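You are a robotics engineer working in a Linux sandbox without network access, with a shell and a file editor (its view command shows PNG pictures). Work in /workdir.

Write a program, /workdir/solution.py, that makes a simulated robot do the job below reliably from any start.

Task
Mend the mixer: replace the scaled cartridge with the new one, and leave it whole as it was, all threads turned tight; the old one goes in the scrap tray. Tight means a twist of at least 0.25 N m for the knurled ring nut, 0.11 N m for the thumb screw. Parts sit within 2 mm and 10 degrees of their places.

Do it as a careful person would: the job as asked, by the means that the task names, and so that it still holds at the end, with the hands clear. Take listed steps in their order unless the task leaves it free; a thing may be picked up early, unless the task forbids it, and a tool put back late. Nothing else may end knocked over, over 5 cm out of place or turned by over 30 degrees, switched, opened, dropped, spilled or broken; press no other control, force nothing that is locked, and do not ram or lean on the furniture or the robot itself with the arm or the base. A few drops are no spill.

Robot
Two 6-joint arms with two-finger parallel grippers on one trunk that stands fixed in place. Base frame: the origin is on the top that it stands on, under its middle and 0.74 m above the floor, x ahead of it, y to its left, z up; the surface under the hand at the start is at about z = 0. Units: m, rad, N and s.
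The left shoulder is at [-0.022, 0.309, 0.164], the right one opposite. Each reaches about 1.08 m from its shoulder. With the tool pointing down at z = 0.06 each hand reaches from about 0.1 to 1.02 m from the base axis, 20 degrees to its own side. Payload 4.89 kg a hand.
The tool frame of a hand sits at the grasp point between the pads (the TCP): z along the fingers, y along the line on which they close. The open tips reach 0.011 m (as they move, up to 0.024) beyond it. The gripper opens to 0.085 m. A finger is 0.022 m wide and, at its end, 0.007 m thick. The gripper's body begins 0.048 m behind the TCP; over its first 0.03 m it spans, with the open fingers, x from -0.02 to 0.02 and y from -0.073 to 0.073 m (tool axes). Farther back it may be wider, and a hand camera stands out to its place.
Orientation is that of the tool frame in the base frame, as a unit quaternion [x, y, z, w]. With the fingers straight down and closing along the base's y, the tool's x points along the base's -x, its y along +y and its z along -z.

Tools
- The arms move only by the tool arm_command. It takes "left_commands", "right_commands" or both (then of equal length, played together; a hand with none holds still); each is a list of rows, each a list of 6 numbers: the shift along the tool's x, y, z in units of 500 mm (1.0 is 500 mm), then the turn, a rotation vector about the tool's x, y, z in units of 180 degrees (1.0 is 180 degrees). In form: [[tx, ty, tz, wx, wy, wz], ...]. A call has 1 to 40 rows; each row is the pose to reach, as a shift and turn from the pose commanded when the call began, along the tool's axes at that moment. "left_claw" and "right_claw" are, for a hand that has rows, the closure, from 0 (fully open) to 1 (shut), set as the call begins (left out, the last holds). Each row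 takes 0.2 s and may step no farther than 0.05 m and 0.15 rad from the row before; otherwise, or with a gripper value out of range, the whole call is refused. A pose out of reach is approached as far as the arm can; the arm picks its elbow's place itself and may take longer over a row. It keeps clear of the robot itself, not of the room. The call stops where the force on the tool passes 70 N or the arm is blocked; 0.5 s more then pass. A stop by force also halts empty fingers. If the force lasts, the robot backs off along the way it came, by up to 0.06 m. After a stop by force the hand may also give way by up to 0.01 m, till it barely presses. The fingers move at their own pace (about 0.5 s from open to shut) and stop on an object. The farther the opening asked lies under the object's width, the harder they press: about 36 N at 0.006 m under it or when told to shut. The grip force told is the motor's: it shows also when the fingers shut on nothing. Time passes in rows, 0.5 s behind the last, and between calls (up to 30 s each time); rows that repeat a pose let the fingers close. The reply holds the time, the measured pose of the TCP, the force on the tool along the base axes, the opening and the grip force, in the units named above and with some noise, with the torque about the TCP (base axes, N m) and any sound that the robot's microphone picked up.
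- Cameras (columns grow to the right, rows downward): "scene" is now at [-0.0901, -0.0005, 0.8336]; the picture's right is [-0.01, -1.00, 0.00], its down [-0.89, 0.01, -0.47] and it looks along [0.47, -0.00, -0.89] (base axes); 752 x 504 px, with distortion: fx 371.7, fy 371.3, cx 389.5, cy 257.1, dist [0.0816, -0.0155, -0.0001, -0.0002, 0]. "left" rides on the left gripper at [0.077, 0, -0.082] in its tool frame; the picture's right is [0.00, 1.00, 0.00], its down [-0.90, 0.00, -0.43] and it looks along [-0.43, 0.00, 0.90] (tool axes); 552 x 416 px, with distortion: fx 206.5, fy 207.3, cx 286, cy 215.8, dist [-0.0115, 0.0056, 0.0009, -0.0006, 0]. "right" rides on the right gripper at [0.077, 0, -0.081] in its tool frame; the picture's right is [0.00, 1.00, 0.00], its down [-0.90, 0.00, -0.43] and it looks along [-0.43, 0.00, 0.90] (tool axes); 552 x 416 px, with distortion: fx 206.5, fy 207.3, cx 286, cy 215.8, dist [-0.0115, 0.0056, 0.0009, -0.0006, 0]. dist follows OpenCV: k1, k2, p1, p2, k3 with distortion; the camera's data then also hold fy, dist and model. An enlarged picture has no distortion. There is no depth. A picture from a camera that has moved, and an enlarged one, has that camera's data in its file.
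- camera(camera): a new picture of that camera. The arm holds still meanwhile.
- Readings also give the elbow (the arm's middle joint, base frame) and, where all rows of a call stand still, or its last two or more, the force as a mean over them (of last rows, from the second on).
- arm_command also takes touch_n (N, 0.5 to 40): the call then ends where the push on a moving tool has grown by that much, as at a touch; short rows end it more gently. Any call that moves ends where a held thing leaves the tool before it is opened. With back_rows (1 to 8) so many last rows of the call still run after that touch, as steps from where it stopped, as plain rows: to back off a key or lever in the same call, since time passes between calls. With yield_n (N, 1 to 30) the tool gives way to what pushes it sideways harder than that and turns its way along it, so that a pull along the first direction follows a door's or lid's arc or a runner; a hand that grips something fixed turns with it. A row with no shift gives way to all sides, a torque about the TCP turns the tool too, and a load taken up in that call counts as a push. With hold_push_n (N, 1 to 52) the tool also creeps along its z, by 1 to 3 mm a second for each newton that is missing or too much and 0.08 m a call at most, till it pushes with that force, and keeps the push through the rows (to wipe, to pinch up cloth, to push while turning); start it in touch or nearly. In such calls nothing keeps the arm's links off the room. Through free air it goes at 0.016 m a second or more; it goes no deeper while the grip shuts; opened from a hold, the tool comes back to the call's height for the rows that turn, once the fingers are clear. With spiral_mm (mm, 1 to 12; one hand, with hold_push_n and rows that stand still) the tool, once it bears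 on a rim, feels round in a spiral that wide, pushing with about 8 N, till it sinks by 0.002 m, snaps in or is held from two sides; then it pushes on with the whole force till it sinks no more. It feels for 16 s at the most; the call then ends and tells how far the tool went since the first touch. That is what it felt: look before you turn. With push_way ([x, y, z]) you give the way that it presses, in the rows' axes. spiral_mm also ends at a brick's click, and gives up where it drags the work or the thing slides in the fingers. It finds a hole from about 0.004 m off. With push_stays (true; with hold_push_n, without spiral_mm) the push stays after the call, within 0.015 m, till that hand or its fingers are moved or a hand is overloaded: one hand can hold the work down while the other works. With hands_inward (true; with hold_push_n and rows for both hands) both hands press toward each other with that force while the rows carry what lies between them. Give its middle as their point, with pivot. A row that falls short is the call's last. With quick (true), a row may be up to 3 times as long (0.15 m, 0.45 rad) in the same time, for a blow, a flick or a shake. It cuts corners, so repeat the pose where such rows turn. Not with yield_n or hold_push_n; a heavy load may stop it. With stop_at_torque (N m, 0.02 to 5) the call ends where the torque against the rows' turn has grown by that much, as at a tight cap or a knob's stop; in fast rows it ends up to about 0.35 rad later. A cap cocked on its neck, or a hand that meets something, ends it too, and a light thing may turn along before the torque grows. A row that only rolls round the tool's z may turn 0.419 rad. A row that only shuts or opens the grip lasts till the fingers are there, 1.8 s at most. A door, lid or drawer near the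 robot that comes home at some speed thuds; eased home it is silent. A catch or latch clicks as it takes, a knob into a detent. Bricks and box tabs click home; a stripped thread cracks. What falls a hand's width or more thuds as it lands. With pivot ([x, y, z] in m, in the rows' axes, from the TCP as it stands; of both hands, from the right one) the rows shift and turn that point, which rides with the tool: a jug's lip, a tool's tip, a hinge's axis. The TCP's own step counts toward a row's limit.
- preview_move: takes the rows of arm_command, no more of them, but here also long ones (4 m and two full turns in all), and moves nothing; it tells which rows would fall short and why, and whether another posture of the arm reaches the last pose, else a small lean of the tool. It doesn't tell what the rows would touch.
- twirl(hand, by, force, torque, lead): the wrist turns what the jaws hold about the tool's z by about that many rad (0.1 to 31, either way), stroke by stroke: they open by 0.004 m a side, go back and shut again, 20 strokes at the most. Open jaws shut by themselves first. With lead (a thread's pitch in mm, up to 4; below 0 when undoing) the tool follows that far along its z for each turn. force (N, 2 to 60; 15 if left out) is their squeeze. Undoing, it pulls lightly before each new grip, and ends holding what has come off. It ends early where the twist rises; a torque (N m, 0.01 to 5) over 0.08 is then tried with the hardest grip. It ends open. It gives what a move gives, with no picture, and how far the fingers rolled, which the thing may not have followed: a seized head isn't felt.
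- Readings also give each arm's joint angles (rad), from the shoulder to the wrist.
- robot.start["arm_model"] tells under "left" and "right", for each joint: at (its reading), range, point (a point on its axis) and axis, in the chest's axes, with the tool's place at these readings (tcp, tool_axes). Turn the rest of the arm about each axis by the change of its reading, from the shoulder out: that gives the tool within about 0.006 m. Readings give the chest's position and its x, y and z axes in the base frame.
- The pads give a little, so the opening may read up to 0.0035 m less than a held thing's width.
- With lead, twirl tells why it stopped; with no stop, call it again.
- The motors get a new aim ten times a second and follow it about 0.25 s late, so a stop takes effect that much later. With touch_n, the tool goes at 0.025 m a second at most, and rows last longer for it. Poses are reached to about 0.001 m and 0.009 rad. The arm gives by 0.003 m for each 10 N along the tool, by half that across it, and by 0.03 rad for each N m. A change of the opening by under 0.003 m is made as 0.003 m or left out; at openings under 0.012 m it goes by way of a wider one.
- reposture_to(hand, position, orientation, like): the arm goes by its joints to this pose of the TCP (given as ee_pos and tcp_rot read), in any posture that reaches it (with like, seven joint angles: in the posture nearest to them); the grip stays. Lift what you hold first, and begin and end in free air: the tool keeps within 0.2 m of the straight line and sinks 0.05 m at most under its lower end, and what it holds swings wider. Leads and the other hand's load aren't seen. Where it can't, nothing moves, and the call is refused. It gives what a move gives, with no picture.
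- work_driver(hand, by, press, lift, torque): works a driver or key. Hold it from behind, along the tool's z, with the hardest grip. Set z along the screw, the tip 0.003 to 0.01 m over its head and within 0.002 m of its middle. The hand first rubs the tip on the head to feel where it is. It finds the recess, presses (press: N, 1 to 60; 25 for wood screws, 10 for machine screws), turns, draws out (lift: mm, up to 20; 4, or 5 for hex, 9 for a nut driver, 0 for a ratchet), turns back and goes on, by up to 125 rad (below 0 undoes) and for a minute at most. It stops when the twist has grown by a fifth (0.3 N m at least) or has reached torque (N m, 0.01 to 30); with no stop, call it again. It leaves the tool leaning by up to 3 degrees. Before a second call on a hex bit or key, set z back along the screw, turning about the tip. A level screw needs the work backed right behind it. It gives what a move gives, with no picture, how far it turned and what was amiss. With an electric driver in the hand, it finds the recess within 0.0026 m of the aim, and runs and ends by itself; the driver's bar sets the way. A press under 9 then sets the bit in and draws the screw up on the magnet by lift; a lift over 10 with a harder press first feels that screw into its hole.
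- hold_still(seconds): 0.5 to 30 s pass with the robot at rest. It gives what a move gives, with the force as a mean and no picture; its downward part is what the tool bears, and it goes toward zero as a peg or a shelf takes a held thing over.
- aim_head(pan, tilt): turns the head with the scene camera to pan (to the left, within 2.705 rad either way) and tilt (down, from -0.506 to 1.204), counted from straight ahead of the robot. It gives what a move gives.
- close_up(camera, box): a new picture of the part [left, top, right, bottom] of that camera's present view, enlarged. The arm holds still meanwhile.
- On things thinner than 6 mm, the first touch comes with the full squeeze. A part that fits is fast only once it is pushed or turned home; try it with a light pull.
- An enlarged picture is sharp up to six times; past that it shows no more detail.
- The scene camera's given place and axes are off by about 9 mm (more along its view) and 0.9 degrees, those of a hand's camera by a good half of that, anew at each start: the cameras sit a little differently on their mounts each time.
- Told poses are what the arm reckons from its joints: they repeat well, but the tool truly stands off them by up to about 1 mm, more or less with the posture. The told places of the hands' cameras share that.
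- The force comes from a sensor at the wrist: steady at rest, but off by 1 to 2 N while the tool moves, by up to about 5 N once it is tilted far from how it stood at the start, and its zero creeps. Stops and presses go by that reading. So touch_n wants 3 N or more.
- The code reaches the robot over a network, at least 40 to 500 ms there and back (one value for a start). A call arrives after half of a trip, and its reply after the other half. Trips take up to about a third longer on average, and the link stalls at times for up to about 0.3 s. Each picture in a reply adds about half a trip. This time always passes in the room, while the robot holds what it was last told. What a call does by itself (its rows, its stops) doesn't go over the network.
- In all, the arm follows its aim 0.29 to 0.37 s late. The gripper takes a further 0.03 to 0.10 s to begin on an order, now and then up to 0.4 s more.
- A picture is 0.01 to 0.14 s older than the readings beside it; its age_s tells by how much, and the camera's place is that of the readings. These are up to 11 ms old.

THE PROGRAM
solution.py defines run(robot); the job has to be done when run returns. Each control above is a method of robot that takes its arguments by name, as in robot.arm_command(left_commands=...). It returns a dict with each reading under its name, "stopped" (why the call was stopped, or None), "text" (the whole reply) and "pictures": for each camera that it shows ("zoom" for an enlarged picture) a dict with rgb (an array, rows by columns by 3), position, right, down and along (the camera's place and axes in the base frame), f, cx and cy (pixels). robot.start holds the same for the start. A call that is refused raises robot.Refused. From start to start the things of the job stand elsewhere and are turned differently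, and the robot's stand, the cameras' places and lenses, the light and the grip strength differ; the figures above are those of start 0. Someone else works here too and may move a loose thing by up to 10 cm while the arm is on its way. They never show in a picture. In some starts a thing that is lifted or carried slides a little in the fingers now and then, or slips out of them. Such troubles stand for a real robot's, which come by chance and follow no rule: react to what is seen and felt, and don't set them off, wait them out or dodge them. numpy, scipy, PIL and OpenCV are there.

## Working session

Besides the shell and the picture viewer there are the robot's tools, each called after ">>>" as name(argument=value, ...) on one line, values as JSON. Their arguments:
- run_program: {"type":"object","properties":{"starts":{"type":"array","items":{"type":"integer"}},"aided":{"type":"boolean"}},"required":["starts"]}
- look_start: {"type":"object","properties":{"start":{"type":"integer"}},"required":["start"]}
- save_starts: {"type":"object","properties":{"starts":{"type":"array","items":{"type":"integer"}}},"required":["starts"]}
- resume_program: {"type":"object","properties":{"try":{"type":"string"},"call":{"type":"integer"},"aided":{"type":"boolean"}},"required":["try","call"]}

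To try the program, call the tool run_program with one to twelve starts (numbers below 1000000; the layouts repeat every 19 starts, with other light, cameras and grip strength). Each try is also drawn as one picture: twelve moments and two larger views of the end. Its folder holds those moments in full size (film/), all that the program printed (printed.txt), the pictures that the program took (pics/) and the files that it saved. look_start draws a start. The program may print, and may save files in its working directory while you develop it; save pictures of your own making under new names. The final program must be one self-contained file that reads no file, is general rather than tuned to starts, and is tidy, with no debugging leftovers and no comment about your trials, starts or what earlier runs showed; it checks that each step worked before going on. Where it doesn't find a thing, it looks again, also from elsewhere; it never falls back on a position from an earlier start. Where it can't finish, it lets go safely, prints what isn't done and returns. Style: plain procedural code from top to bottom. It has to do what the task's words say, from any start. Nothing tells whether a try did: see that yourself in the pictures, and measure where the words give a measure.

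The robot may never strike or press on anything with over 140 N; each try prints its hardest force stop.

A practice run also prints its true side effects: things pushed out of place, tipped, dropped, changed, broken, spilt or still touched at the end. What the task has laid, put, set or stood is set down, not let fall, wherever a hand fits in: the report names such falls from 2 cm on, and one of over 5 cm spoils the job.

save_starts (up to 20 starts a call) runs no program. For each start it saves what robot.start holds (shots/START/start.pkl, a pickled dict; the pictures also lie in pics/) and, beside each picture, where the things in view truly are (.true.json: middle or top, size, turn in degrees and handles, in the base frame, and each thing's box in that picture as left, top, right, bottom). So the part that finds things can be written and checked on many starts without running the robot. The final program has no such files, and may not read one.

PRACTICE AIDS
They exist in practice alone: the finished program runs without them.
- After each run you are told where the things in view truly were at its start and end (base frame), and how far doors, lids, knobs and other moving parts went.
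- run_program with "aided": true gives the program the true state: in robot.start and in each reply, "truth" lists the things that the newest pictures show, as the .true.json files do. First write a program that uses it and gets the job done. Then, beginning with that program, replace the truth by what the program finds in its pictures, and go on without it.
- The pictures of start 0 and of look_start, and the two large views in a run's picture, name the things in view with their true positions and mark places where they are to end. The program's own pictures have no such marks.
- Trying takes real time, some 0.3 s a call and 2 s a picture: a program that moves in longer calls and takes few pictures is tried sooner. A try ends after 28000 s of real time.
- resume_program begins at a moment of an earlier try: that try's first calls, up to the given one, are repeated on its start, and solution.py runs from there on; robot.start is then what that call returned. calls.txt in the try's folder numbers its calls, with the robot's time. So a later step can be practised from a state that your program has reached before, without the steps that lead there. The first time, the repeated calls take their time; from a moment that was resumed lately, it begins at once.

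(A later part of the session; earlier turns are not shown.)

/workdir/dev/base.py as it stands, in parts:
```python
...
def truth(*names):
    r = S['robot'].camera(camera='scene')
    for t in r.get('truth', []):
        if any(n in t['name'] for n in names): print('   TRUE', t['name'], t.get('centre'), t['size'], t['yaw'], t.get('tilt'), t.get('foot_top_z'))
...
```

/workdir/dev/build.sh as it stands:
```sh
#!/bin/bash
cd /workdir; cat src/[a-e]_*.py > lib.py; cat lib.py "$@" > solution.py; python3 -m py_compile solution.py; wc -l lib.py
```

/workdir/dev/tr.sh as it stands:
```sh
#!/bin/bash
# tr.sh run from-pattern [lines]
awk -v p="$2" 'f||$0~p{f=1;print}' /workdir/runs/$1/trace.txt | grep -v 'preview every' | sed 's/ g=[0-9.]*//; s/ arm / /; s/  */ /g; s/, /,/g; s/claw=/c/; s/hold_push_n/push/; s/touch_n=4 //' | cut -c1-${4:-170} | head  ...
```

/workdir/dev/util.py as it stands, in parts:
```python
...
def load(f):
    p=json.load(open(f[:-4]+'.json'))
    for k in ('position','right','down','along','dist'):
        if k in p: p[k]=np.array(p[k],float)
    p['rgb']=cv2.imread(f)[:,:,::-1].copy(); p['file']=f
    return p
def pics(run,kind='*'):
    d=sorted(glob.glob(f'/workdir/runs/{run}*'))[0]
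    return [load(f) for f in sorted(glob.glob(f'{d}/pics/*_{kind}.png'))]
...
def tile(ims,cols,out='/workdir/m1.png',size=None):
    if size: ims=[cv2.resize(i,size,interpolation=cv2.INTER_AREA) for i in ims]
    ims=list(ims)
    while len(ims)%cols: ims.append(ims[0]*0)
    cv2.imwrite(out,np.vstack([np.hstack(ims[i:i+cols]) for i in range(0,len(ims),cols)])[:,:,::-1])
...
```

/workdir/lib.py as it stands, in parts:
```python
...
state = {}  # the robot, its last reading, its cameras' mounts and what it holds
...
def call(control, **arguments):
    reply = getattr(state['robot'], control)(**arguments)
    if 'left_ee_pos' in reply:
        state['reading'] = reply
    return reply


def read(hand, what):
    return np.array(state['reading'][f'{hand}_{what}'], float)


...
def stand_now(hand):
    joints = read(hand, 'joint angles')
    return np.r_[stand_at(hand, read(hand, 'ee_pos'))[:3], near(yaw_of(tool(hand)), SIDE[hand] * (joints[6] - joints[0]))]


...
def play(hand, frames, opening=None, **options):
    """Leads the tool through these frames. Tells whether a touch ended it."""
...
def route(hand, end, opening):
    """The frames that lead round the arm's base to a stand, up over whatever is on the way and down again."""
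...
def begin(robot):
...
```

```bash
cd /workdir; for s in 1 2 7 9; do echo == $s; grep -A4 "measure_on_mixer left ring nut" runs/026_start$s/trace.txt | grep -E "fit|->" | cut -c1-150; grep -A3 trim_cam runs/026_start$s/trace.txt | grep fit; done; echo; dev/tr.sh 026_start4 'press_home' 14; echo; dev/tr.sh 026_start13 'take_from_mixer lever' 40 220
```

```text
== 1
   -> fit ([ 0.0009 -0.0008  0.0029  0.0001  0.0056  0.0049], 0.5928) 
   -> measure_on_mixer <[ 0.9 -0.8  2.9] yaw 0.0 tilt 0.4> 
   -> fit ([ 0.001  -0.0008  0.0031  0.0001  0.0053  0.006 ], 0.7539) 
   -> measure_on_mixer <[ 1.  -0.8  3.1] yaw 0.0 tilt 0.5> 
   -> fit ([ 0.0011 -0.0006  0.003   0.0001  0.0059  0.0046], 0.7521) 
   -> measure_on_mixer <[ 1.1 -0.6  3. ] yaw 0.0 tilt 0.4> 
   -> fit ([ 0.0009 -0.0008  0.0024  0.0001  0.0057  0.0046], 0.4999) 
   -> measure_on_mixer <[ 0.9 -0.8  2.4] yaw 0.0 tilt 0.4> 
   -> fit ([ 0.0016 -0.0002], 0.8248) 
== 2
   -> fit ([-0.0006  0.0011  0.0016 -0.     -0.0023 -0.0067], 0.8180) 
   -> measure_on_mixer <[-0.6  1.1  1.6] yaw -0.0 tilt 0.4> 
   -> fit ([-0.0009  0.0008  0.0018  0.0001 -0.004  -0.0054], 0.8364) 
   -> measure_on_mixer <[-0.9  0.8  1.8] yaw 0.0 tilt 0.4> 
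   -> fit ([-0.0009  0.0008  0.0015  0.     -0.0034 -0.0054], 0.7919) 
   -> measure_on_mixer <[-0.9  0.8  1.5] yaw -0.0 tilt 0.4> 
   -> fit ([-0.0008  0.0007  0.0007 -0.     -0.0038 -0.0051], 0.7530) 
   -> measure_on_mixer <[-0.8  0.7  0.7] yaw -0.0 tilt 0.4> 
   -> fit ([ 0.0005 -0.0016], 0.8029) 
== 7
   -> fit ([-0.0008  0.0004  0.0017  0.     -0.0052  0.0004], 0.7886) 
   -> measure_on_mixer <[-0.8  0.4  1.7] yaw 0.0 tilt 0.3> 
   -> fit ([-0.0009  0.0003  0.001  -0.0001 -0.005   0.0007], 0.8650) 
   -> measure_on_mixer <[-0.9  0.3  1. ] yaw -0.0 tilt 0.3> 
   -> fit ([ 0.001  -0.0011], 0.8098) 
== 9
   -> fit ([-0.0003 -0.0003  0.0035  0.0001 -0.0038  0.006 ], 0.8510) 
   -> measure_on_mixer <[-0.3 -0.3  3.5] yaw 0.0 tilt 0.4> 
   -> fit ([-0.0002 -0.0003  0.0032  0.0001 -0.0031  0.0052], 0.8829) 
   -> measure_on_mixer <[-0.2 -0.3  3.2] yaw 0.0 tilt 0.3> 
   -> fit ([-0.0003 -0.0002  0.0035  0.0001 -0.0036  0.0058], 0.8733) 
   -> measure_on_mixer <[-0.3 -0.2  3.5] yaw 0.0 tilt 0.4> 
   -> fit ([ 0.0018 -0.0008], 0.8055) 

press_home shroud
 #183 t=425.8 n=5 c0.6 p=[195.1 -30.2 206.7] y=-56.7 F=[0.4,-0.3,1.1] Tz=0.02 w=0.0343 
 #184 t=428.1 n=10 p=[195.5 -30.8 195.6] y=-56.7 F=[-0.3,0.1,1.4] Tz=0.01 w=0.0343 row 8: TOUCH 
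 #185 t=431.1 push=32 n=6 p=[195.1 -30.7 193.3] y=-56.6 F=[-5.9,7.6,36.8] Tz=-0.05 w=0.0367 heard: snap
 #186 t=432.4 n=4 p=[194.7 -30.5 215.4] y=-56.6 F=[0.0,-0.1,0.7] Tz=0.0 w=0.0343 row 4: the held thing left the tool 
 SETBACK in press_home stopped in row 4 (left hand): the held thing left the tool; the commanded pose is now the measured one
 #187 t=433.8 n=3 c0.224 p=[194.7 -30.4 245. ] y=-56.6 F=[-0.2,-0.7,0.1] Tz=-0.02 w=0.0665 
take_from_mixer shroud
 #188 t=435.6 n=5 c0.106 p=[195.3 -29.9 214.9] y=-56.6 F=[0.6,0.1,0.9] Tz=0.0 w=0.0764 
 #189 t=438.6 n=11 p=[195.2 -30.2 174.2] y=-56.6 F=[-0.2,-0.1,1.1] Tz=0.01 w=0.0764 
 #190 t=439.9 n=2 c1.0 p=[195.1 -30.3 174.7] y=-56.6 F=[-0.3,0.3,1.4] Tz=0.01 w=0.058 
 #191 t=441.5 touch_n=40 n=4 p=[195.2 -30.3 186.3] y=-56.6 F=[-0.1,0.4,-0.1] Tz=0.0 w=0.058 heard: pop
 #192 t=443.4 n=5 p=[194.9 -30. 236.1] y=-56.6 F=[0.0,0.2,0.7] Tz=0.0 w=0.058 
slide_on left shroud

take_from_mixer lever
 #51 t=134.2 n=24 c0.247 p=[244. -80.6 240.5] y=-67.7 F=[0.1,0.1,0.4] Tz=0.0 w=0.0643 
 #52 t=136.4 n=6 c0.247 p=[244.1 -79.7 241.7] y=-90.1 F=[0.4,-0.2,0.3] Tz=-0.01 w=0.0643 
 #53 t=139.6 n=11 p=[244.3 -80.2 200.7] y=-90.1 F=[0.0,-0.1,0.6] Tz=0.02 w=0.0643 
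 #54 t=141.7 n=2 c1.0 p=[244.4 -80.2 201. ] y=-90.1 F=[0.2,0.2,0.7] Tz=0.01 w=0.0439 
 #55 t=143.4 touch_n=40 n=4 p=[244.1 -79.9 212.8] y=-90.1 F=[0.1,-0.2,-1.7] Tz=-0.01 w=0.0439 
 #56 t=144.9 n=3 p=[244.2 -80.2 237.8] y=-90.1 F=[-0.2,-0.2,-1.4] Tz=-0.01 w=0.0439 
 #57 camera scene 
spot scrap tray
 -> search (0.8508,<[260.5 201.5 0. ] yaw -90.0 tilt 0.0>) 
 -> spot True <[260.5 201.5 0. ] yaw -90.0 tilt 0.0>
spot new cartridge
 -> search (0.3482,<[ 144.5 -214.5 0. ] yaw -0.0 tilt 0.0>) 
 -> spot True <[ 144.5 -214.5 0. ] yaw -0.0 tilt 0.0>
free_place left lever
 -> free_place <[ 40. -240. 0.] yaw -170.0 tilt 0.0> 
set_down left lever
 #59 t=148.6 n=18 p=[ 194.2 -135.7 267.1] y=-59.3 F=[-0.5,-0.3,-0.2] Tz=0.0 w=0.0336 row 6: the held thing left the tool heard: thud,thud
 SETBACK in set_down the lever slipped out of the fingers
take_from_mixer lever
 #60 t=151.7 n=11 c0.247 p=[244.3 -80.2 241.2] y=-90.0 F=[-0.2,0.0,0.6] Tz=0.01 w=0.0641 
 #61 t=154.8 n=11 p=[243.7 -79.8 200.9] y=-90.0 F=[0.2,-0.1,0.5] Tz=0.0 w=0.0641 
 #62 t=156.5 n=2 c1.0 p=[244.2 -79.8 201. ] y=-90.0 F=[2.7,-0.5,0.9] Tz=0.01 w=0.0101 
 #63 t=158.3 n=2 c0.247 p=[244. -79.8 200.9] y=-90.0 F=[0.0,-0.3,0.3] Tz=-0.01 w=0.0643 
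 #64 t=160.0 n=4 p=[243.8 -79.5 240.7] y=-90.0 F=[0.1,-0.3,-0.1] Tz=-0.01 w=0.0643 
 SETBACK in take_from_mixer the fingers did not get the lever
 #65 t=161.5 n=3 c0.224 p=[243.9 -79.5 271.1] y=-90.0 F=[0.2,0.2,-0.1] Tz=-0.02 w=0.0677 
take_from_mixer lever
 #66 t=163.5 n=5 c0.247 p=[244. -80.1 240.2] y=-90.0 F=[0.4,0.0,0.6] Tz=0.0 w=0.0643 
 #67 t=166.7 n=11 p=[244.4 -79.9 201.2] y=-90.5 F=[0.0,-0.2,0.4] Tz=0.01 w=0.0643 
 #68 t=168.4 n=2 c1.0 p=[244.2 -79.9 201.3] y=-90.5 F=[-1.0,-0.4,0.9] Tz=0.04 w=0.0101 
 #69 t=170.2 n=2 c0.247 p=[244.3 -79.8 201.3] y=-90.5 F=[-0.1,-0.3,0.6] Tz=0.0 w=0.0648 
 #70 t=171.8 n=4 p=[244.4 -79.8 241.7] y=-90.5 F=[0.2,0.1,-0.5] Tz=-0.01 w=0.0648 
 SETBACK in take_from_mixer the fingers did not get the lever
 #71 t=173.3 n=3 c0.224 p=[244. -80. 271.3] y=-90.5 F=[0.3,-0.1,0.4] Tz=0.0 w=0.0648 
take_from_mixer lever
 #72 t=175.3 n=5 c0.247 p=[243.8 -80.2 241. ] y=-90.0 F=[-0.1,-0.1,0.8] Tz=-0.01 w=0.0648 
 #73 t=178.4 n=11 p=[243.8 -80.2 201.1] y=-90.0 F=[0.4,0.1,0.6] Tz=0.01 w=0.0648 
 #74 t=180.4 n=2 c1.0 p=[244.2 -80.2 201.3] y=-89.9 F=[2.5,0.0,0.6] Tz=0.03 w=0.0101 
 #75 t=182.1 n=2 c0.247 p=[244. -80.2 201.2] y=-90.0 F=[0.2,0.0,0.1] Tz=0.01 w=0.0643 
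```

```bash
cd /workdir && dev/tr.sh 026_start7 'take_from_table left new' 40 220;  echo; dev/tr.sh 026_start10 'take_from_table left new' 50 200
```

```text
take_from_table left new cartridge
 #119 t=280.8 n=19 c0.412 p=[400.9 19.7 123.5] y=-132.5 F=[-0.1,0.4,1.0] Tz=0.02 w=0.0504 
measure left new cartridge
 #120 close_up left new cartridge:[400 42 42]y3t0
 -> search (0.5416,<[398. 41. 0.] yaw 2.4 tilt 0.0>) 
 -> fit ([-0. 0.0001 0. 0.0063],0.7419) 
 -> measure True <[398. 41.1 0. ] yaw -177.2 tilt 0.0>
 #122 t=284.8 n=12 c0.412 p=[398.4 42.7 122.2] y=167.4 F=[-0.2,0.8,0.8] Tz=0.01 w=0.0504 
measure left new cartridge
 #123 close_up left new cartridge:[400 42 42]y3t0
 -> search (0.5443,<[398. 42.1 0. ] yaw 3.6 tilt 0.0>) 
 -> fit ([0.0005 0.0001 0. 0.0382],0.7519) 
 -> measure True <[398.5 42.2 0. ] yaw -174.2 tilt 0.0>
 #125 t=288.8 n=12 p=[399.1 43.4 77.2] y=167.4 F=[-0.4,0.4,0.8] Tz=0.01 w=0.0504 
 #126 t=290.2 n=2 c1.0 p=[399.1 43.4 77.6] y=167.4 F=[0.3,0.2,0.8] Tz=0.0 w=0.0256 
 #127 t=291.6 n=3 p=[399.3 43.3 102.1] y=167.4 F=[-0.1,0.8,0.5] Tz=0.0 w=0.01 row 3: the held thing left the tool 
 SETBACK in take_from_table the new cartridge slipped out of the fingers
 #128 t=293.0 n=3 c0.224 p=[399. 43.7 132.1] y=167.4 F=[0.0,0.5,0.1] Tz=-0.01 w=0.066 
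take_from_table left new cartridge
 #130 t=295.1 n=5 c0.412 p=[399.2 43.4 147. ] y=167.4 F=[0.0,-0.1,0.4] Tz=0.0 w=0.0499 
measure left new cartridge
 #131 close_up left new cartridge:[397 48 42]y-13t0
 -> search (0.6120,<[396. 48.6 0. ] yaw 80.4 tilt 0.0>) 
 -> fit ([-0.0002 0.0002 0. -0.0477],0.8147) 
 -> measure True <[395.8 48.4 0. ] yaw 167.7 tilt 0.0>
 #133 t=297.7 n=5 c0.412 p=[396.2 49.7 122.9] y=167.4 F=[0.0,0.4,0.6] Tz=0.0 w=0.0499 
measure left new cartridge
 #134 close_up left new cartridge:[397 48 42]y-13t0
 -> search (0.5799,<[395.8 48.4 0. ] yaw 75.6 tilt 0.0>) 
 -> fit ([-0.0001 -0.0001 0. 0.0348],0.7996) 
 -> measure True <[395.8 48.3 0. ] yaw 167.6 tilt 0.0>
 #136 t=301.7 n=12 p=[397.1 49.4 77.6] y=167.4 F=[-0.4,0.0,0.7] Tz=0.0 w=0.0499 
 #137 t=303.3 n=2 c1.0 p=[397.2 49.3 77.9] y=167.4 F=[0.1,0.6,0.8] Tz=0.01 w=0.026 
 #138 t=304.8 n=3 p=[396.7 49.4 102.1] y=167.4 F=[0.0,0.8,-0.5] Tz=0.0 w=0.026 
 -> take_from_table True 
slide_on left new cartridge
 #139 t=310.9 n=26 p=[334.1 28.1 271.9] y=-17.1 F=[-0.3,0.4,-0.1] Tz=0.0 w=0.026 
 #140 t=315.2 n=17 p=[294.5 19.1 258.6] y=89.8 F=[-0.1,0.3,0.1] Tz=0.01 w=0.026 
measure_in_hand
 #141 close_up left new cartridge:[294 19 223]y-90t1

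take_from_table left new cartridge
 #117 preview left hand would fall short: row 25,26,27,28 (row 25: the would meet the other arm; short by 0.025 m and 0.035 rad; no clear posture reaches the
 #118 preview left hand would fall short: row 25,26,27,28 (row 25: the would meet the other arm; short by 0.016 m and 0.017 rad; no clear posture reaches the
 #119 preview left hand would fall short: row 25,26,27,28 (row 25: the would meet the other arm; short by 0.003 m and 0.0 rad; no clear posture reaches the l
 #120 preview left hand would fall short: row 25,26,27,28 (row 25: the would meet the other arm; short by 0.013 m and 0.035 rad; no clear posture reaches the
 #121 preview left hand would fall short: row 25,26,27,28 (row 25: the would meet the other arm; short by 0.013 m and 0.035 rad; no clear posture reaches the
 #122 preview left hand would fall short: row 25,26,27,28 (row 25: the would meet the other arm; short by 0.008 m and 0.017 rad; no clear posture reaches the
 -> take_from_table False 
align_camera right
 #123 t=294.2 n=22 p=[518.3 517.1 401.3] y=28.5 F=[0.0,-0.3,-1.0] Tz=-0.02 w=0.0504 
 #124 t=301.0 Rn=28 Rc0.0 p=[ 426.1 -607.3 339.8] y=26.6 F=[-1.0,-0.9,-0.8] Tz=0.0 w=0.0853 
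 #125 t=307.3 Rn=27 Rc0.0 p=[ 194.7 -131.1 339.7] y=177.6 F=[-0.5,-0.1,-0.3] Tz=0.0 w=0.0853 
 #126 camera right 
 -> search (0.3252,<[ 194.8 -134.4 0. ] yaw 90.1 tilt 0.0>) 
 #127 t=310.1 Rn=6 p=[ 193.9 -135.8 275.3] y=177.1 F=[-0.6,-0.2,0.7] Tz=0.0 w=0.0853 
 #128 close_up right 
 -> search (0.2811,<[ 197.8 -134.4 0. ] yaw 90.1 tilt 0.0>) 
 #129 t=314.8 Rn=16 p=[ 193.9 -135.9 275.6] y=85.4 F=[0.2,0.0,0.1] Tz=0.0 w=0.0853 
 #130 close_up right 
 -> search (0.3286,<[ 190.8 -127.4 0. ] yaw 90.1 tilt 0.0>) 
 #131 t=319.6 Rn=16 p=[ 193.5 -134.9 274.9] y=-6.0 F=[0.0,-0.5,-0.2] Tz=0.01 w=0.0853 
 #132 close_up right 
 -> search (0.3031,<[ 196.8 -121.4 0. ] yaw 90.1 tilt 0.0>) 
 #133 t=324.3 Rn=16 p=[ 194.7 -134.5 274.6] y=-98.1 F=[-0.4,-0.1,-0.9] Tz=-0.01 w=0.0853 
 #134 close_up right 
 -> search (0.2714,<[ 202.8 -131.4 0. ] yaw 90.1 tilt 0.0>) 
 -> fit ([-0.0042 0.0019 -0.0071 0.0006 -0.0063 -0.0002 0.1959 -0.1288 1.5707],0.6885) 
 -> align_camera <[ 195.9 -128.8 0. ] yaw 90.0 tilt 0.0> 
take_from_table right new cartridge
 #135 preview right hand would fall short: row 14,15,16,17,18,19,20,21,22,23,24,25,26 (row 14: the would meet the robot's body; short by 0.009 m and
 #136 preview right hand would fall short: row 12,13,14,15,16,17,18,19,20,21,22,23,24,25,26 (row 12: the would meet the robot's body; short by 0.0
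 #137 preview right hand would fall short: row 12,13,14,15,16,17,18,19,20,21,22,23,24,25,26 (row 12: the would meet the robot's body; short by 0.0
 #138 preview right hand would fall short: row 12,13,14,15,16,17,18,19,20,21,22,23,24,25,26 (row 12: the would meet the robot's body; short by 0.0
 #139 preview right hand would fall short: row 12,13,14,15,16,17,18,19,20,21,22,23,24,25,26 (row 12: the would meet the robot's body; short by 0.0
 #140 preview right hand would fall short: row 12,13,14,15,16,17,18,19,20,21,22,23,24,25,26 (row 12: the would meet the robot's body; short by 0.0
 -> take_from_table False 
take_from_table left new cartridge
 #141 preview left hand would fall short: row 22,23,24,25 (row 22: the would meet the other arm; short by 0.04 m and 0.035 rad; no clear posture reaches the 
 #142 preview left hand would fall short: row 22,23,24,25 (row 22: the would meet the other arm; short by 0.04 m and 0.07 rad; no clear posture reaches the l
 #143 preview left hand would fall short: row 22,23,24,25 (row 22: the would meet the other arm; short by 0.043 m and 0.052 rad; no clear posture reaches the
 #144 preview left hand would fall short: row 22,23,24,25 (row 22: the would meet the other arm; short by 0.043 m and 0.07 rad; no clear posture reaches the 
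 #145 preview left hand would fall short: row 22,23,24,25 (row 22: the would meet the other arm; short by 0.047 m and 0.087 rad; no clear posture reaches the
 #146 preview left hand would fall short: row 22,23,24,25 (row 22: the would meet the other arm; short by 0.049 m and 0.087 rad; no clear posture reaches the
 -> take_from_table False 
take_from_table right new cartridge
 #147 preview right hand would fall short: row 14,15,16,17,18,19,20,21,22,23,24,25,26 (row 14: the would meet the robot's body; short by 0.009 m and
 #148 preview right hand would fall short: row 12,13,14,15,16,17,18,19,20,21,22,23,24,25,26 (row 12: the would meet the robot's body; short by 0.0
 #149 preview right hand would fall short: row 12,13,14,15,16,17,18,19,20,21,22,23,24,25,26 (row 12: the would meet the robot's body; short by 0.0
 #150 preview right hand would fall short: row 12,13,14,15,16,17,18,19,20,21,22,23,24,25,26 (row 12: the would meet the robot's body; short by 0.0
 #151 preview right hand would fall short: row 12,13,14,15,16,17,18,19,20,21,22,23,24,25,26 (row 12: the would meet the robot's body; short by 0.0
```

View /workdir/runs/026_start13/film.png

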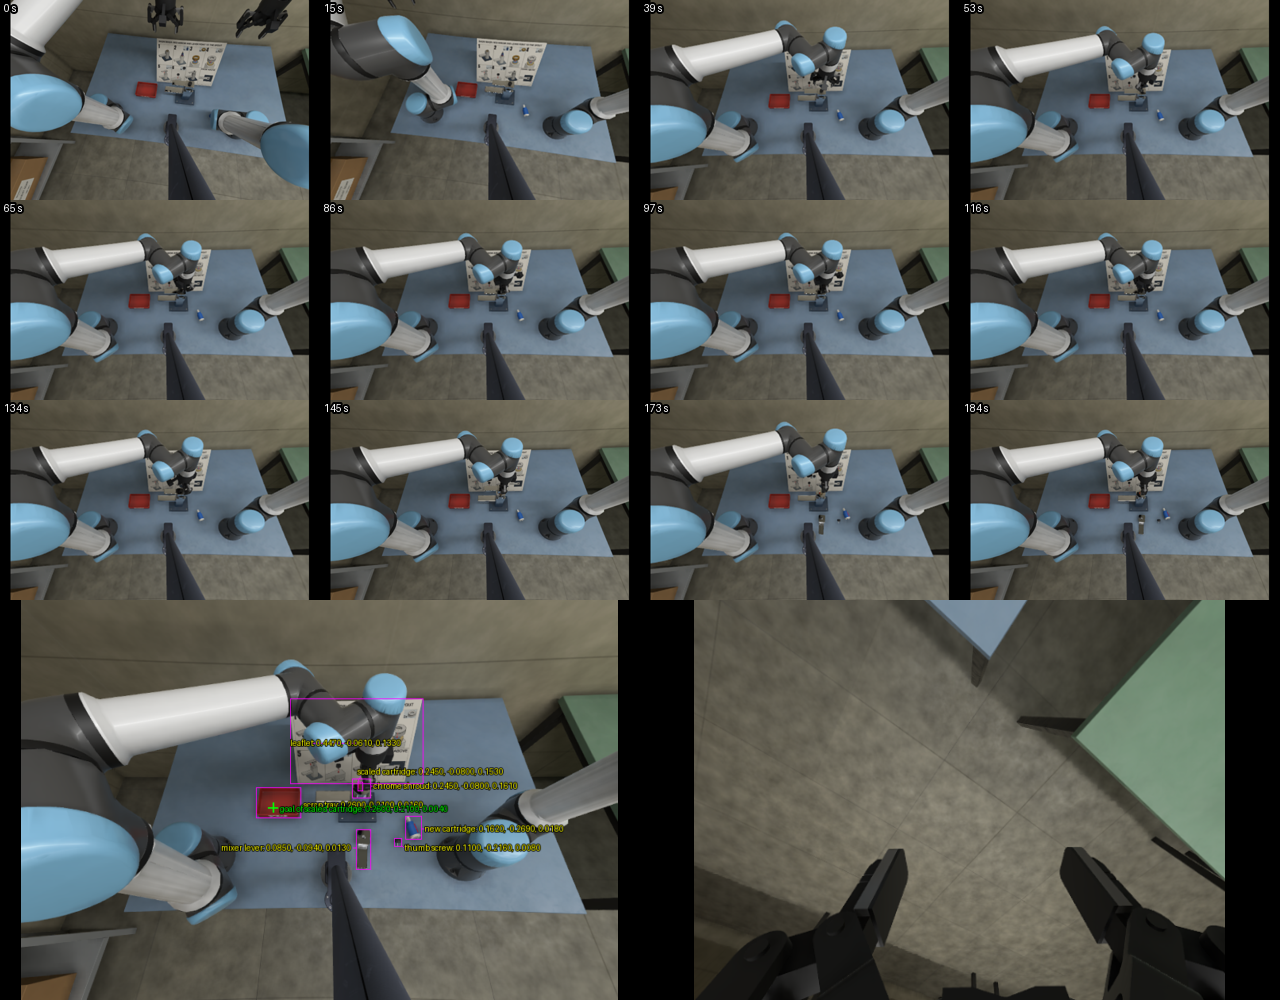

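View /workdir/runs/026_start10/film.png

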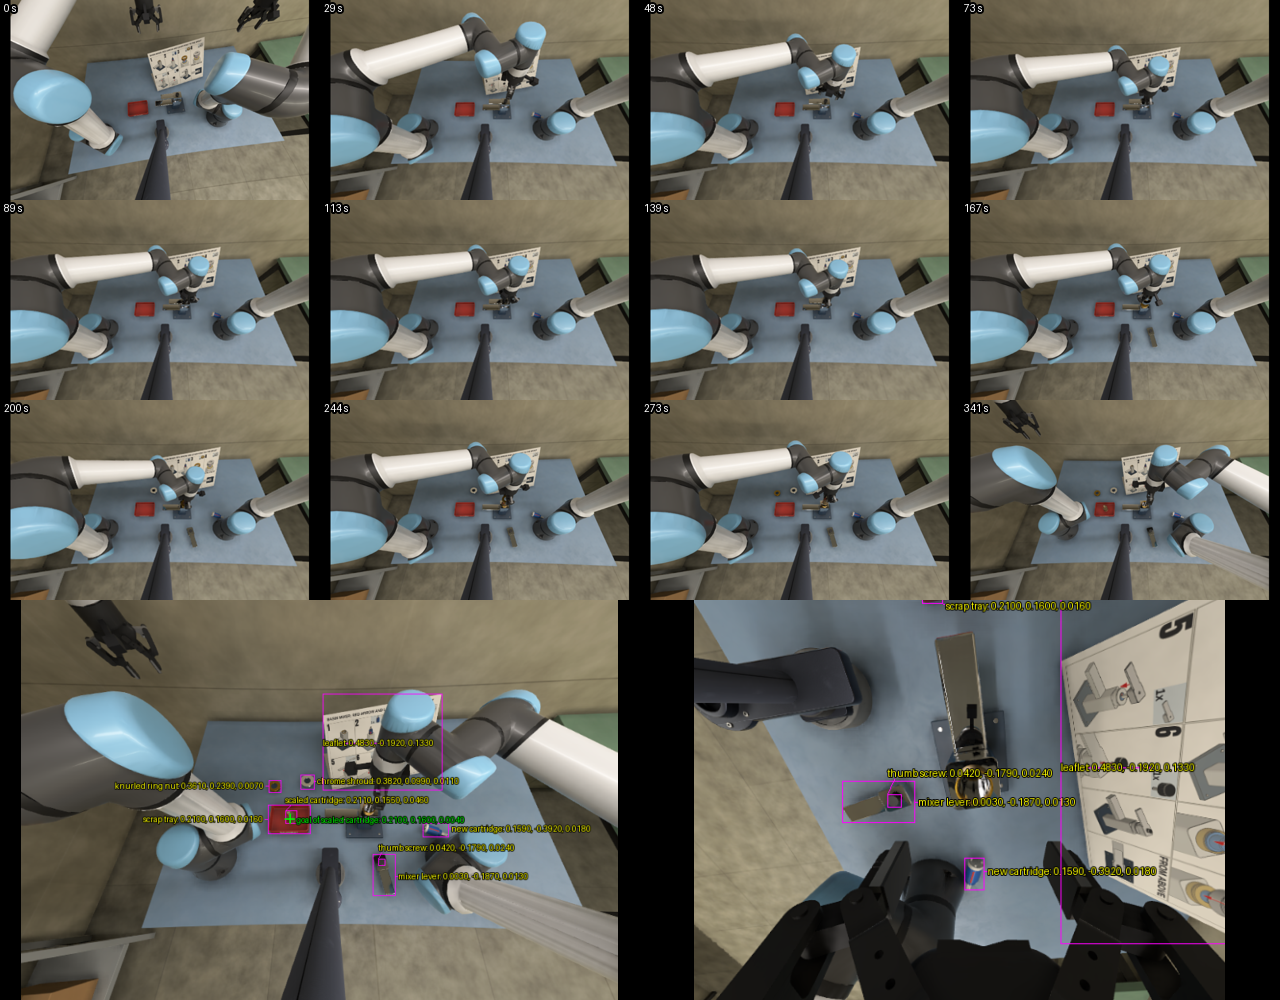

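```bash
cd /workdir && cat > dev/truth.py <<'E'
import sys,pickle,numpy as np
# truth.py run name... : how the truth of things changes over the pictures
D=pickle.load(open(f'/workdir/runs/{sys.argv[1]}/data.pkl','rb')); last={}
for r in D:
    for t in r['truth'] or []:
        if any(k in t['name'] for k in sys.argv[2:]):
            c=np.array(t.get('centre') or t.get('top'))
            if t['name'] not in last or np.abs(c-last[t['name']]).max()>0.0025: print(r['n'],r['caller'],t['name'],c,t['yaw'],t.get('tilt'))
            last[t['name']]=c
E
for s in 10 13; do echo == $s; python3 dev/truth.py 026_start$s new tray; done; grep -h "^spot new" -A2 runs/026_start10/trace.txt | grep -- "-> spot"; dev/tr.sh 026_start10 'align_camera left' 125 | grep -E "^[a-z]|free_pl|n=[2-4][0-9] " | cut -c1-120; dev/tr.sh 026_start9 'slide_on left ring' 22
```

```text
== 10
4 None new cartridge [ 0.159 -0.392  0.018] -21.0 90
6 ('align_camera', 'left') scrap tray [0.21  0.16  0.016] -90.0 0
== 13
5 None new cartridge [ 0.151 -0.226  0.018] -76.0 90
10 ('align_camera', 'left') scrap tray [0.26  0.21  0.016] -90.0 0
   -> spot False 
   -> spot True <[ 186. -336.    0.] yaw -0.0 tilt 0.0>
   -> spot True <[ 150. -386.    0.] yaw -0.0 tilt 0.0>
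   -> spot True <[ 150. -384.    0.] yaw -0.0 tilt 0.0>
   -> spot False <[ 150. -386.    0.] yaw -0.0 tilt 0.0>
   -> spot False <[ 150. -386.    0.] yaw -0.0 tilt 0.0>
align_camera left
 #5 t=29.2 n=32 c0.0 p=[ 193.1 -128.8 342.3] y=74.8 F=[0.1,0.8,-0.4] Tz=-0.01 w=0.0853 
spot new cartridge
feel_axis
unscrew thumb screw
take_from_mixer lever
 #49 t=130.5 n=24 c0.247 p=[ 194.7 -129.7 241.5] y=-74.9 F=[-1.4,1.2,0.3] Tz=-0.02 w=0.0648 
 #53 t=138.9 touch_n=40 n=4 p=[ 194.9 -130.6 212.7] y=-89.8 F=[-0.5,-0.2,-1.8] Tz=-0.03 w=0.044 
spot scrap tray
spot new cartridge
free_place left lever
 -> free_place <[ 40. -180. 0.] yaw -169.0 tilt 0.0> 
set_down left lever
measure_in_hand
take_from_mixer shroud
 #65 t=164.7 touch_n=40 n=4 p=[ 194.7 -130.5 186. ] y=27.1 F=[-1.0,0.8,0.1] Tz=-0.03 w=0.0576 heard: pop
spot scrap tray
spot new cartridge
free_place left shroud
 -> free_place <[380. 100. 0.] yaw 35.3 tilt 0.0> 
set_down left shroud
measure_in_hand
take_from_mixer ring nut
unscrew ring nut
 #74 t=186.6 n=25 c0.224 p=[ 226.3 -107.3 261.1] y=159.5 F=[-0.1,1.8,-0.9] Tz=-0.01 w=0.066 
trim_camera
slide_on left ring nut
 #161 t=366.8 n=26 p=[ 328.9 -128.5 261.4] y=81.0 F=[0.2,0.0,-0.6] Tz=0.03 w=0.0503 
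 #162 t=368.9 n=6 p=[ 294.7 -180.4 230.7] y=104.1 F=[0.2,-0.6,-0.1] Tz=0.04 w=0.0503 
measure_in_hand
 #163 close_up left 
 -> fit ([ 0.0004 -0.0005 -0.0001 -0.0002 -0. ],0.9547) 
 -> fit ([ 0.0008 -0.0005 -0.0007 0.0029 0. ],0.9639) 
 -> fit ([ 0.0008 -0.0005 -0.0007 0.0029 0. ],0.9639) 
 -> measure_in_hand True <[ 0. -0.5 23.5] yaw 17.5 tilt 0.3> world <[ 295.1 -181.9 206.8] yaw 86.6 tilt 0.3>
 #164 t=374.0 n=19 p=[ 294.5 -177.9 179.8] y=104.1 F=[0.3,-0.2,0.6] Tz=0.04 w=0.0503 row 19: TOUCH 
 #165 t=376.1 push=6 n=6 p=[ 294.5 -178. 179.8] y=104.1 F=[-0.2,3.8,5.8] Tz=0.03 w=0.0503 
 #166 t=378.0 n=2 c0.224 p=[ 294.4 -177.9 179.7] y=104.1 F=[0.2,-0.8,0.8] Tz=0.03 w=0.0656 
 #167 t=379.6 n=4 p=[ 294.4 -178.7 218.2] y=103.6 F=[0.1,-0.9,-0.1] Tz=0.01 w=0.0656 
screw_down ring nut
 #168 t=381.5 n=5 c0.224 p=[ 295. -179.6 210.1] y=103.6 F=[0.0,-1.0,0.5] Tz=0.02 w=0.0656 
 #169 t=384.2 n=9 p=[ 294.8 -179.9 180.1] y=104.2 F=[0.5,-0.5,0.3] Tz=0.03 w=0.0656 
 #170 t=386.0 n=2 c1.0 p=[ 294.7 -179.9 180.3] y=104.2 F=[0.1,-0.6,3.1] Tz=0.02 w=0.0503 
 #171 t=390.5 stop_at_torque=0.12 n=14 p=[ 294.8 -180. 178.8] y=143.3 F=[0.0,-0.3,3.5] Tz=0.07 w=0.0503 
 #172 t=392.0 n=2 c0.224 p=[ 294.9 -179.9 177.9] y=143.6 F=[0.2,-0.5,0.5] Tz=0.03 w=0.0656 
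 #173 t=395.7 n=14 p=[ 294.8 -179.8 178.3] y=104.4 F=[0.3,-0.6,0.3] Tz=0.03 w=0.0656 
 #174 t=397.8 n=2 c1.0 p=[ 294.9 -179.8 178.4] y=104.2 F=[0.7,-0.4,0.3] Tz=0.02 w=0.0508 
 #175 t=401.5 stop_at_torque=0.12 n=14 p=[ 294.8 -179.8 176.9] y=143.6 F=[0.8,2.0,2.1] Tz=0.07 w=0.0508 
```

```bash
cd /workdir && for s in 10 13; do head -5 runs/026_start$s/trace.txt | cut -c1-220; done; python3 - <<'E'
import pickle,glob,sys,numpy as np,json
sys.path.insert(0,'dev'); from util import *
np.set_printoptions(precision=3,suppress=True,linewidth=160)
for s in range(19):
    S=pickle.load(open(f'shots/{s}/start.pkl','rb'))
    tr=[t for f in glob.glob(f'shots/{s}/pics/*.true.json') for t in (lambda j:j if isinstance(j,list) else j.get('things',j))(json.load(open(f))) if t['name']=='new cartridge']
    c=np.array(tr[0].get('centre') or tr[0].get('middle')) if tr else None
    out=[]
    for h in ('left','right'):
        b=np.array(S['arm_model'][h]['point'][0][:2]); j=S[h+'_joint angles']
        out.append((h[0],np.round(j[:4],2),None if c is None else (round(float(np.linalg.norm(c[:2]-b)),3),round(float(np.arctan2(*(c[:2]-b)[::-1])),2))))
    print(s,c,out)
print(pickle.load(open('shots/13/start.pkl','rb'))['arm_model']['right'])
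ims=[]
for s in (10,13):
    ims+=[load(f'runs/026_start{s}/pics/000_scene.png')['rgb'],pics(f'026_start{s}','scene')[1]['rgb']]
tile(ims,2)
E
```

```text
  #1 t=7.7 arm Rn=34 p=[-260.7 -826.7  400.4] y=-143.2 F=[0.4, -0.4, 0.2] Tz=0.0 w=0.0853 g=0.1  the right upper arm leant on something, up to 24 N
  #2 t=13.7 arm n=25 p=[519.8 517.4 399.6] y=28.5 F=[0.2, 0.2, -0.6] Tz=-0.01 w=0.0853 g=0.0  
  #3 t=15.1 aim pan=0.0 tilt=1.15 p=[519.8 517.4 399.6] y=28.5 F=[-0.2, 0.0, -0.2] Tz=-0.01 w=0.0853 g=0.1  
  #4 camera scene 
   -> search (0.4330, <[ 192. -128.    0.] yaw 90.0 tilt 0.0>) 
  #1 t=8.8 arm Rn=40 p=[-231.3 -842.9  400.3] y=-139.7 F=[0.5, 0.0, -0.3] Tz=-0.02 w=0.0852 g=0.1  the right upper arm leant on something, up to 26 N
  #2 t=10.5 arm Rn=4 p=[-259.9 -826.9  399.9] y=-143.3 F=[0.5, -0.3, -0.3] Tz=0.0 w=0.0852 g=0.1  
  #3 t=15.2 arm n=19 p=[520.  517.3 399.6] y=28.4 F=[0.7, -0.4, 0.3] Tz=0.0 w=0.0852 g=0.2  
  #4 t=16.6 aim pan=0.0 tilt=1.15 p=[520.1 517.2 399.6] y=28.4 F=[0.7, -0.2, 0.2] Tz=0.0 w=0.0852 g=0.0  
  #5 camera scene 
0 [ 0.233 -0.302  0.042] [('l', array([0.63, 0.29, 0.  , 1.11]), (0.742, -1.34)), ('r', array([-0.66, -0.1 ,  0.  ,  1.57]), (0.209, 0.6))]
1 [ 0.336 -0.361  0.042] [('l', array([0.65, 0.35, 0.  , 0.94]), (0.828, -1.23)), ('r', array([-0.58, -0.42,  0.  ,  1.71]), (0.282, 0.21))]
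2 [ 0.042 -0.172  0.042] [('l', array([ 0.2 , -0.18,  0.  ,  1.46]), (0.592, -1.6)), ('r', array([ 0.01, -0.07,  0.  ,  1.41]), (0.249, 1.64))]
3 [ 0.243 -0.1    0.042] [('l', array([-0.01, -0.13,  0.  ,  1.39]), (0.551, -1.23)), ('r', array([ 0.52, -0.09,  0.  ,  1.46]), (0.369, 1.05))]
4 [ 0.177 -0.255  0.042] [('l', array([ 0.5 , -0.09,  0.  ,  1.33]), (0.685, -1.4)), ('r', array([ 0.01, -0.12,  0.  ,  1.4 ]), (0.202, 0.95))]
5 [ 0.221 -0.317  0.042] [('l', array([0.61, 0.27, 0.  , 1.1 ]), (0.754, -1.36)), ('r', array([-0.84, -0.42,  0.  ,  1.81]), (0.191, 0.57))]
6 [ 0.408 -0.014  0.042] [('l', array([ 0.37, -0.01,  0.  ,  1.35]), (0.556, -0.89)), ('r', array([ 0.16, -0.21,  0.  ,  1.44]), (0.535, 0.86))]
7 [0.4   0.042 0.042] [('l', array([-0.07, -0.18,  0.  ,  1.45]), (0.508, -0.84)), ('r', array([0.37, 0.22, 0.  , 1.24]), (0.574, 0.94))]
8 [ 0.201 -0.241  0.042] [('l', array([0.46, 0.12, 0.  , 1.13]), (0.676, -1.36)), ('r', array([-0.19, -0.1 ,  0.  ,  1.45]), (0.228, 0.9))]
9 [ 0.436 -0.289  0.042] [('l', array([0.6 , 0.26, 0.  , 1.16]), (0.803, -1.08)), ('r', array([-0.33, -0.24,  0.  ,  1.46]), (0.398, 0.34))]
10 [ 0.213 -0.364  0.042] [('l', array([0.57, 0.24, 0.  , 1.08]), (0.799, -1.38)), ('r', array([-0.64, -0.31,  0.  ,  1.67]), (0.163, 0.35))]
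11 [ 0.15  -0.153  0.042] [('l', array([-0.06,  0.06,  0.  ,  1.42]), (0.58, -1.42)), ('r', array([0.45, 0.09, 0.  , 1.22]), (0.282, 1.25))]
12 [ 0.214 -0.257  0.042] [('l', array([0.59, 0.03, 0.  , 1.21]), (0.694, -1.35)), ('r', array([-0.56, -0.14,  0.  ,  1.59]), (0.224, 0.81))]
13 [ 0.117 -0.271  0.042] [('l', array([ 0.52, -0.09,  0.  ,  1.46]), (0.693, -1.49)), ('r', array([ 0.01, -0.37,  0.  ,  1.66]), (0.16, 1.21))]
14 [ 0.253 -0.202  0.042] [('l', array([ 0.53, -0.04,  0.  ,  1.27]), (0.651, -1.27)), ('r', array([-0.1 , -0.21,  0.  ,  1.51]), (0.291, 0.85))]
15 [ 0.359 -0.043  0.042] [('l', array([0.59, 0.03, 0.  , 1.23]), (0.551, -1.0)), ('r', array([-0.23, -0.18,  0.  ,  1.41]), (0.481, 0.9))]
16 [ 0.285 -0.379  0.042] [('l', array([0.53, 0.18, 0.  , 1.16]), (0.83, -1.3)), ('r', array([-0.46, -0.47,  0.  ,  1.71]), (0.229, 0.18))]
17 [ 0.152 -0.219  0.042] [('l', array([0.42, 0.04, 0.  , 1.39]), (0.646, -1.43)), ('r', array([ 0.12, -0.24,  0.  ,  1.42]), (0.221, 1.14))]
18 [ 0.258 -0.094  0.042] [('l', array([ 0.11, -0.25,  0.  ,  1.46]), (0.551, -1.2)), ('r', array([ 0.52, -0.05,  0.  ,  1.27]), (0.381, 1.02))]
{'at': [0.01117, -0.37001, 0.0, 1.66452, 1.29416, 1.57062, 0.01187], 'range': [[-2.96706, 2.96706], [-1.65806, 1.95477], [0.0, 0.0], [0.03491, 2.86234], [-1.15192, 4.76475], [-2.96706, 2.96706], [-3.05433, 3.05433]], 'point': [[0.06, -0.42, 0.0], [0.0584, -0.282, 0.0], [0.0584, -0.282, 0.0], [-0.0937, -0.4147, 0.3963], [0.2834, -0.4105, 0.5032], [0.282, -0.2835, 0.5032], [0.3819, -0.2823, 0.4032]], 'axis': [[0.0, 0.0, 1.0], [-0.0112, 0.9999, 0.0], [0.0, 0.0, 0.0], [-0.0112, 0.9999, 0.0], [0.0112, -0.9999, 0.0], [-0.9999, -0.0112, 0.0004], [-0.0004, 0.0002, -1.0]], 'slides': [False, False, False, False, False, False, False], 'tcp': [0.3819, -0.2823, 0.2611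], 'tool_axes': [[-1.0, 0.0006, 0.0004], [0.0006, 1.0, 0.0002], [-0.0004, 0.0002, -1.0]]}
```

View /workdir/m1.png

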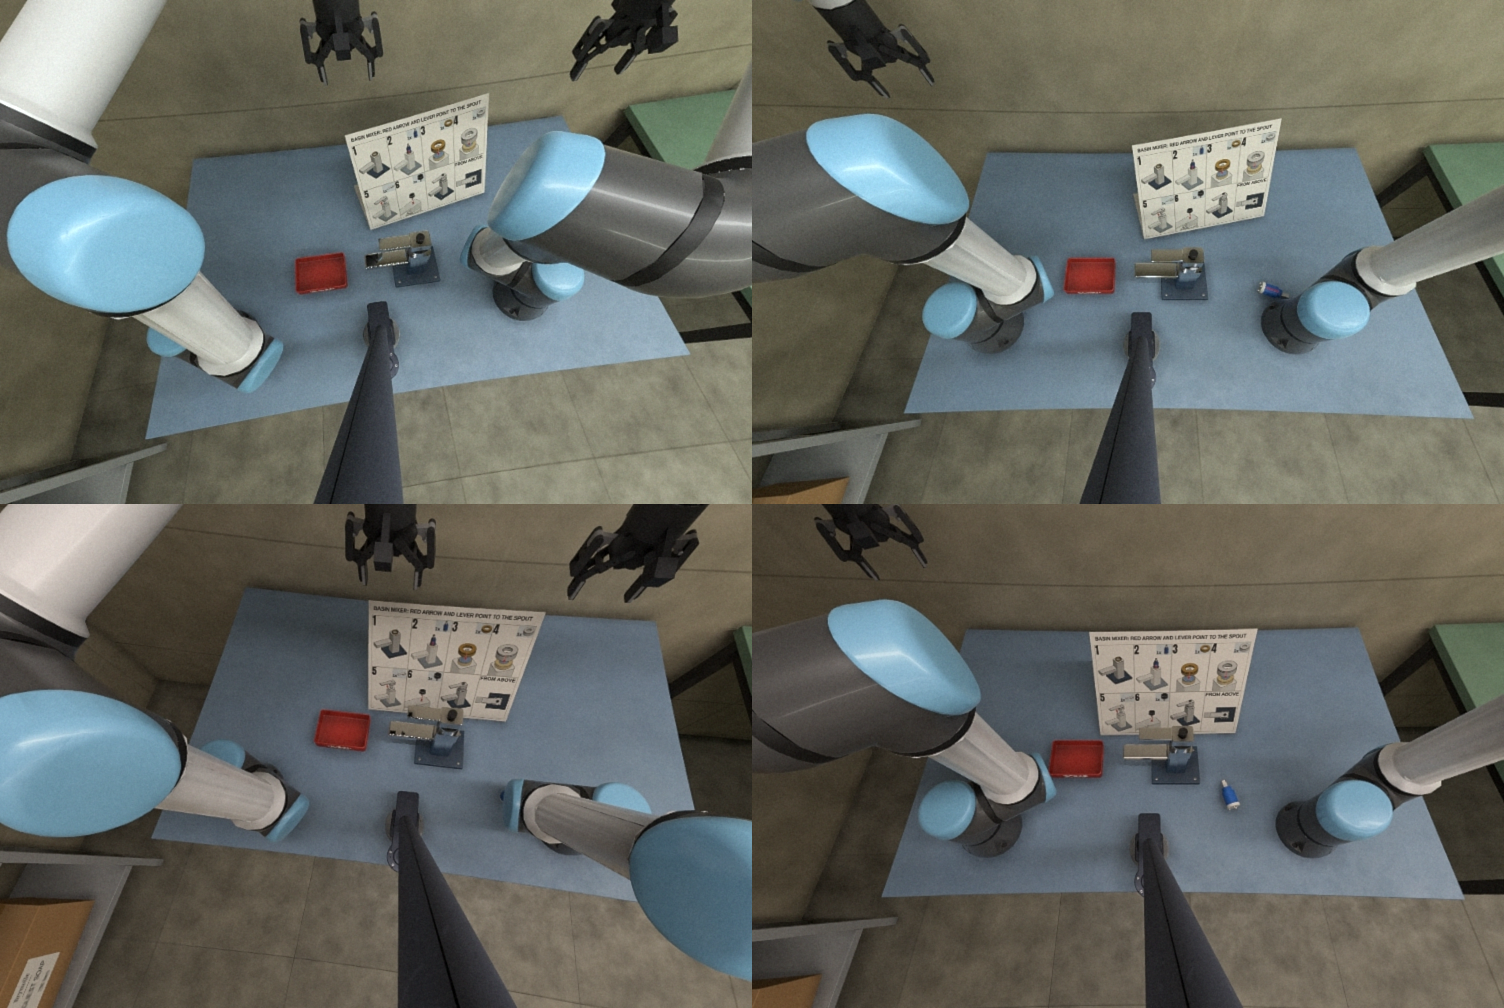

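```bash
cd /workdir && grep -l "leant" runs/02[56]*/trace.txt; grep -h "leant" runs/02[56]*/trace.txt | sed 's/p=.*g=//' ; cat > dev/x1.py <<'E'

def _x(robot):
    begin(robot); state['fixes']['scene']=np.zeros(6)
    call('aim_head', pan=-0.4, tilt=1.2)
    h=stand_now('right')[0]
    print('start', read('right','joint angles'))
    def go(stand):
        fr=route('right',np.array(stand,float),None); play('right',fr+[fr[-1]]*2)
        print(np.round(stand,2), read('right','joint angles')[:4], [l for l in state['reading']['text'].split('\n') if 'leant' in l or 'heard' in l])
    go((h,0.55,0.42,h)); go((h,REACH,0.42,h))
    for hh in np.arange(h-0.15,h-1.3,-0.15):
        go((hh,REACH,0.42,hh))
    r=robot.camera(camera='scene'); print([(t['centre'],t.get('tilt')) for t in r['truth'] if t['name']=='new cartridge'])
REACH=0.70
def run(robot): _x(robot)
E
dev/build.sh dev/x1.py
```

```text
runs/026_start10/trace.txt
runs/026_start13/trace.txt
  #1 t=7.7 arm Rn=34 0.1  the right upper arm leant on something, up to 24 N
  #1 t=8.8 arm Rn=40 0.1  the right upper arm leant on something, up to 26 N
1108 lib.py
```

>>> run_program(starts=[10,13], aided=true)

```text
start 10: the program ran to its end; ended at 28 s after 12 calls; force stops 0; side effects: none; picture: runs/027_start10/film.png
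truly, at the start (base frame, m): new cartridge middle [0.213, -0.364, 0.042], turned 124.0 degrees; mixer lever middle [0.195, -0.09, 0.188], turned -90.0 degrees; chrome shroud middle [0.195, -0.13, 0.161], turned -90.0 degrees; thumb screw middle [0.195, -0.13, 0.199], turned -90.0 degrees; scrap top [0.21, 0.16, 0.004], turned -90.0 degrees; leaflet middle [0.483, -0.192, 0.133], turned -78.0 degrees
truly, at the end (base frame, m): new cartridge middle [0.207, -0.409, 0.018], turned 173.0 degrees; mixer lever middle [0.195, -0.09, 0.188], turned -90.0 degrees; chrome shroud middle [0.195, -0.13, 0.161], turned -90.0 degrees; thumb screw middle [0.195, -0.13, 0.199], turned -90.0 degrees; scrap top [0.21, 0.16, 0.004], turned -90.0 degrees; leaflet middle [0.483, -0.192, 0.133], turned -78.0 degrees
start [-0.641 -0.314  0.     1.67   1.358  1.573 -0.642]
[-0.64  0.55  0.42 -0.64] [-0.642  0.154  0.     1.218] []
[-0.64  0.7   0.42 -0.64] [-0.644  0.564  0.     0.649] []
[-0.79  0.7   0.42 -0.79] [-0.791  0.6    0.     0.581] []
[-0.94  0.7   0.42 -0.94] [-0.942  0.59   0.     0.602] []
[-1.09  0.7   0.42 -1.09] [-1.091  0.586  0.     0.606] ['the right upper arm leant on something, up to 7 N']
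[-1.24  0.7   0.42 -1.24] [-1.244  0.588  0.     0.606] ['the right upper arm leant on something, up to 16 N']
[-1.39  0.7   0.42 -1.39] [-1.393  0.585  0.     0.613] ['the right upper arm leant on something, up to 5 N']
[-1.54  0.7   0.42 -1.54] [-1.541  0.592  0.     0.599] []
[-1.69  0.7   0.42 -1.69] [-1.693  0.586  0.     0.607] []
[-1.84  0.7   0.42 -1.84] [-1.843  0.59   0.     0.6  ] []
[([0.207, -0.409, 0.018], 90)]

start 13: the program crashed; ended at 9 s after 4 calls; force stops 1, the hardest at 72 N; side effects: none; picture: runs/027_start13/film.png
truly, at the start (base frame, m): new cartridge middle [0.117, -0.271, 0.042], turned 18.0 degrees; mixer lever middle [0.245, -0.041, 0.188], turned -90.0 degrees; chrome shroud middle [0.245, -0.08, 0.161], turned -90.0 degrees; thumb screw middle [0.245, -0.08, 0.199], turned -90.0 degrees; scrap top [0.26, 0.21, 0.004], turned -90.0 degrees; leaflet middle [0.447, -0.061, 0.133], turned -89.0 degrees
truly, at the end (base frame, m): new cartridge middle [0.117, -0.271, 0.042], turned 18.0 degrees; mixer lever middle [0.245, -0.041, 0.188], turned -90.0 degrees; chrome shroud middle [0.245, -0.08, 0.161], turned -90.0 degrees; thumb screw middle [0.245, -0.08, 0.199], turned -90.0 degrees; scrap top [0.26, 0.21, 0.004], turned -90.0 degrees; leaflet middle [0.447, -0.061, 0.133], turned -89.0 degrees
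start [ 0.01  -0.37   0.     1.665  1.295  1.571  0.012]
[0.01 0.55 0.42 0.01] [0.01  0.157 0.    1.213] []
[0.01 0.7  0.42 0.01] [0.01  0.501 0.    0.756] []
Traceback (most recent call last):
  File "solution.py", line 1123, in run
    def run(robot): _x(robot)
                    ~~^^^^^^^
  File "solution.py", line 1120, in _x
    go((hh,REACH,0.42,hh))
    ~~^^^^^^^^^^^^^^^^^^^^
  File "solution.py", line 1116, in go
    fr=route('right',np.array(stand,float),None); play('right',fr+[fr[-1]]*2)
                                                  ~~~~^^^^^^^^^^^^^^^^^^^^^^^
  File "solution.py", line 417, in play
    if order(hand, rows, opening, **options):
       ~~~~~^^^^^^^^^^^^^^^^^^^^^^^^^^^^^^^^
  File "solution.py", line 390, in order
    raise Setback(stopped)
<run_path>.Setback: stopped in row 5 (right hand): the force on the tool passed its limit at 72 N (the readings are from after the stop); the commanded pose is now the measured one
```

```bash
cd /workdir && cat runs/027_start13/calls.txt | cut -c1-200; python3 - <<'E'
import cv2
im=cv2.imread('runs/027_start13/film.png'); cv2.imwrite('m1.png',im[600:])
E
```

```text
1 1.6 s aim_head
2 4.7 s arm_command
3 7.5 s arm_command
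4 9.2 s arm_command
```

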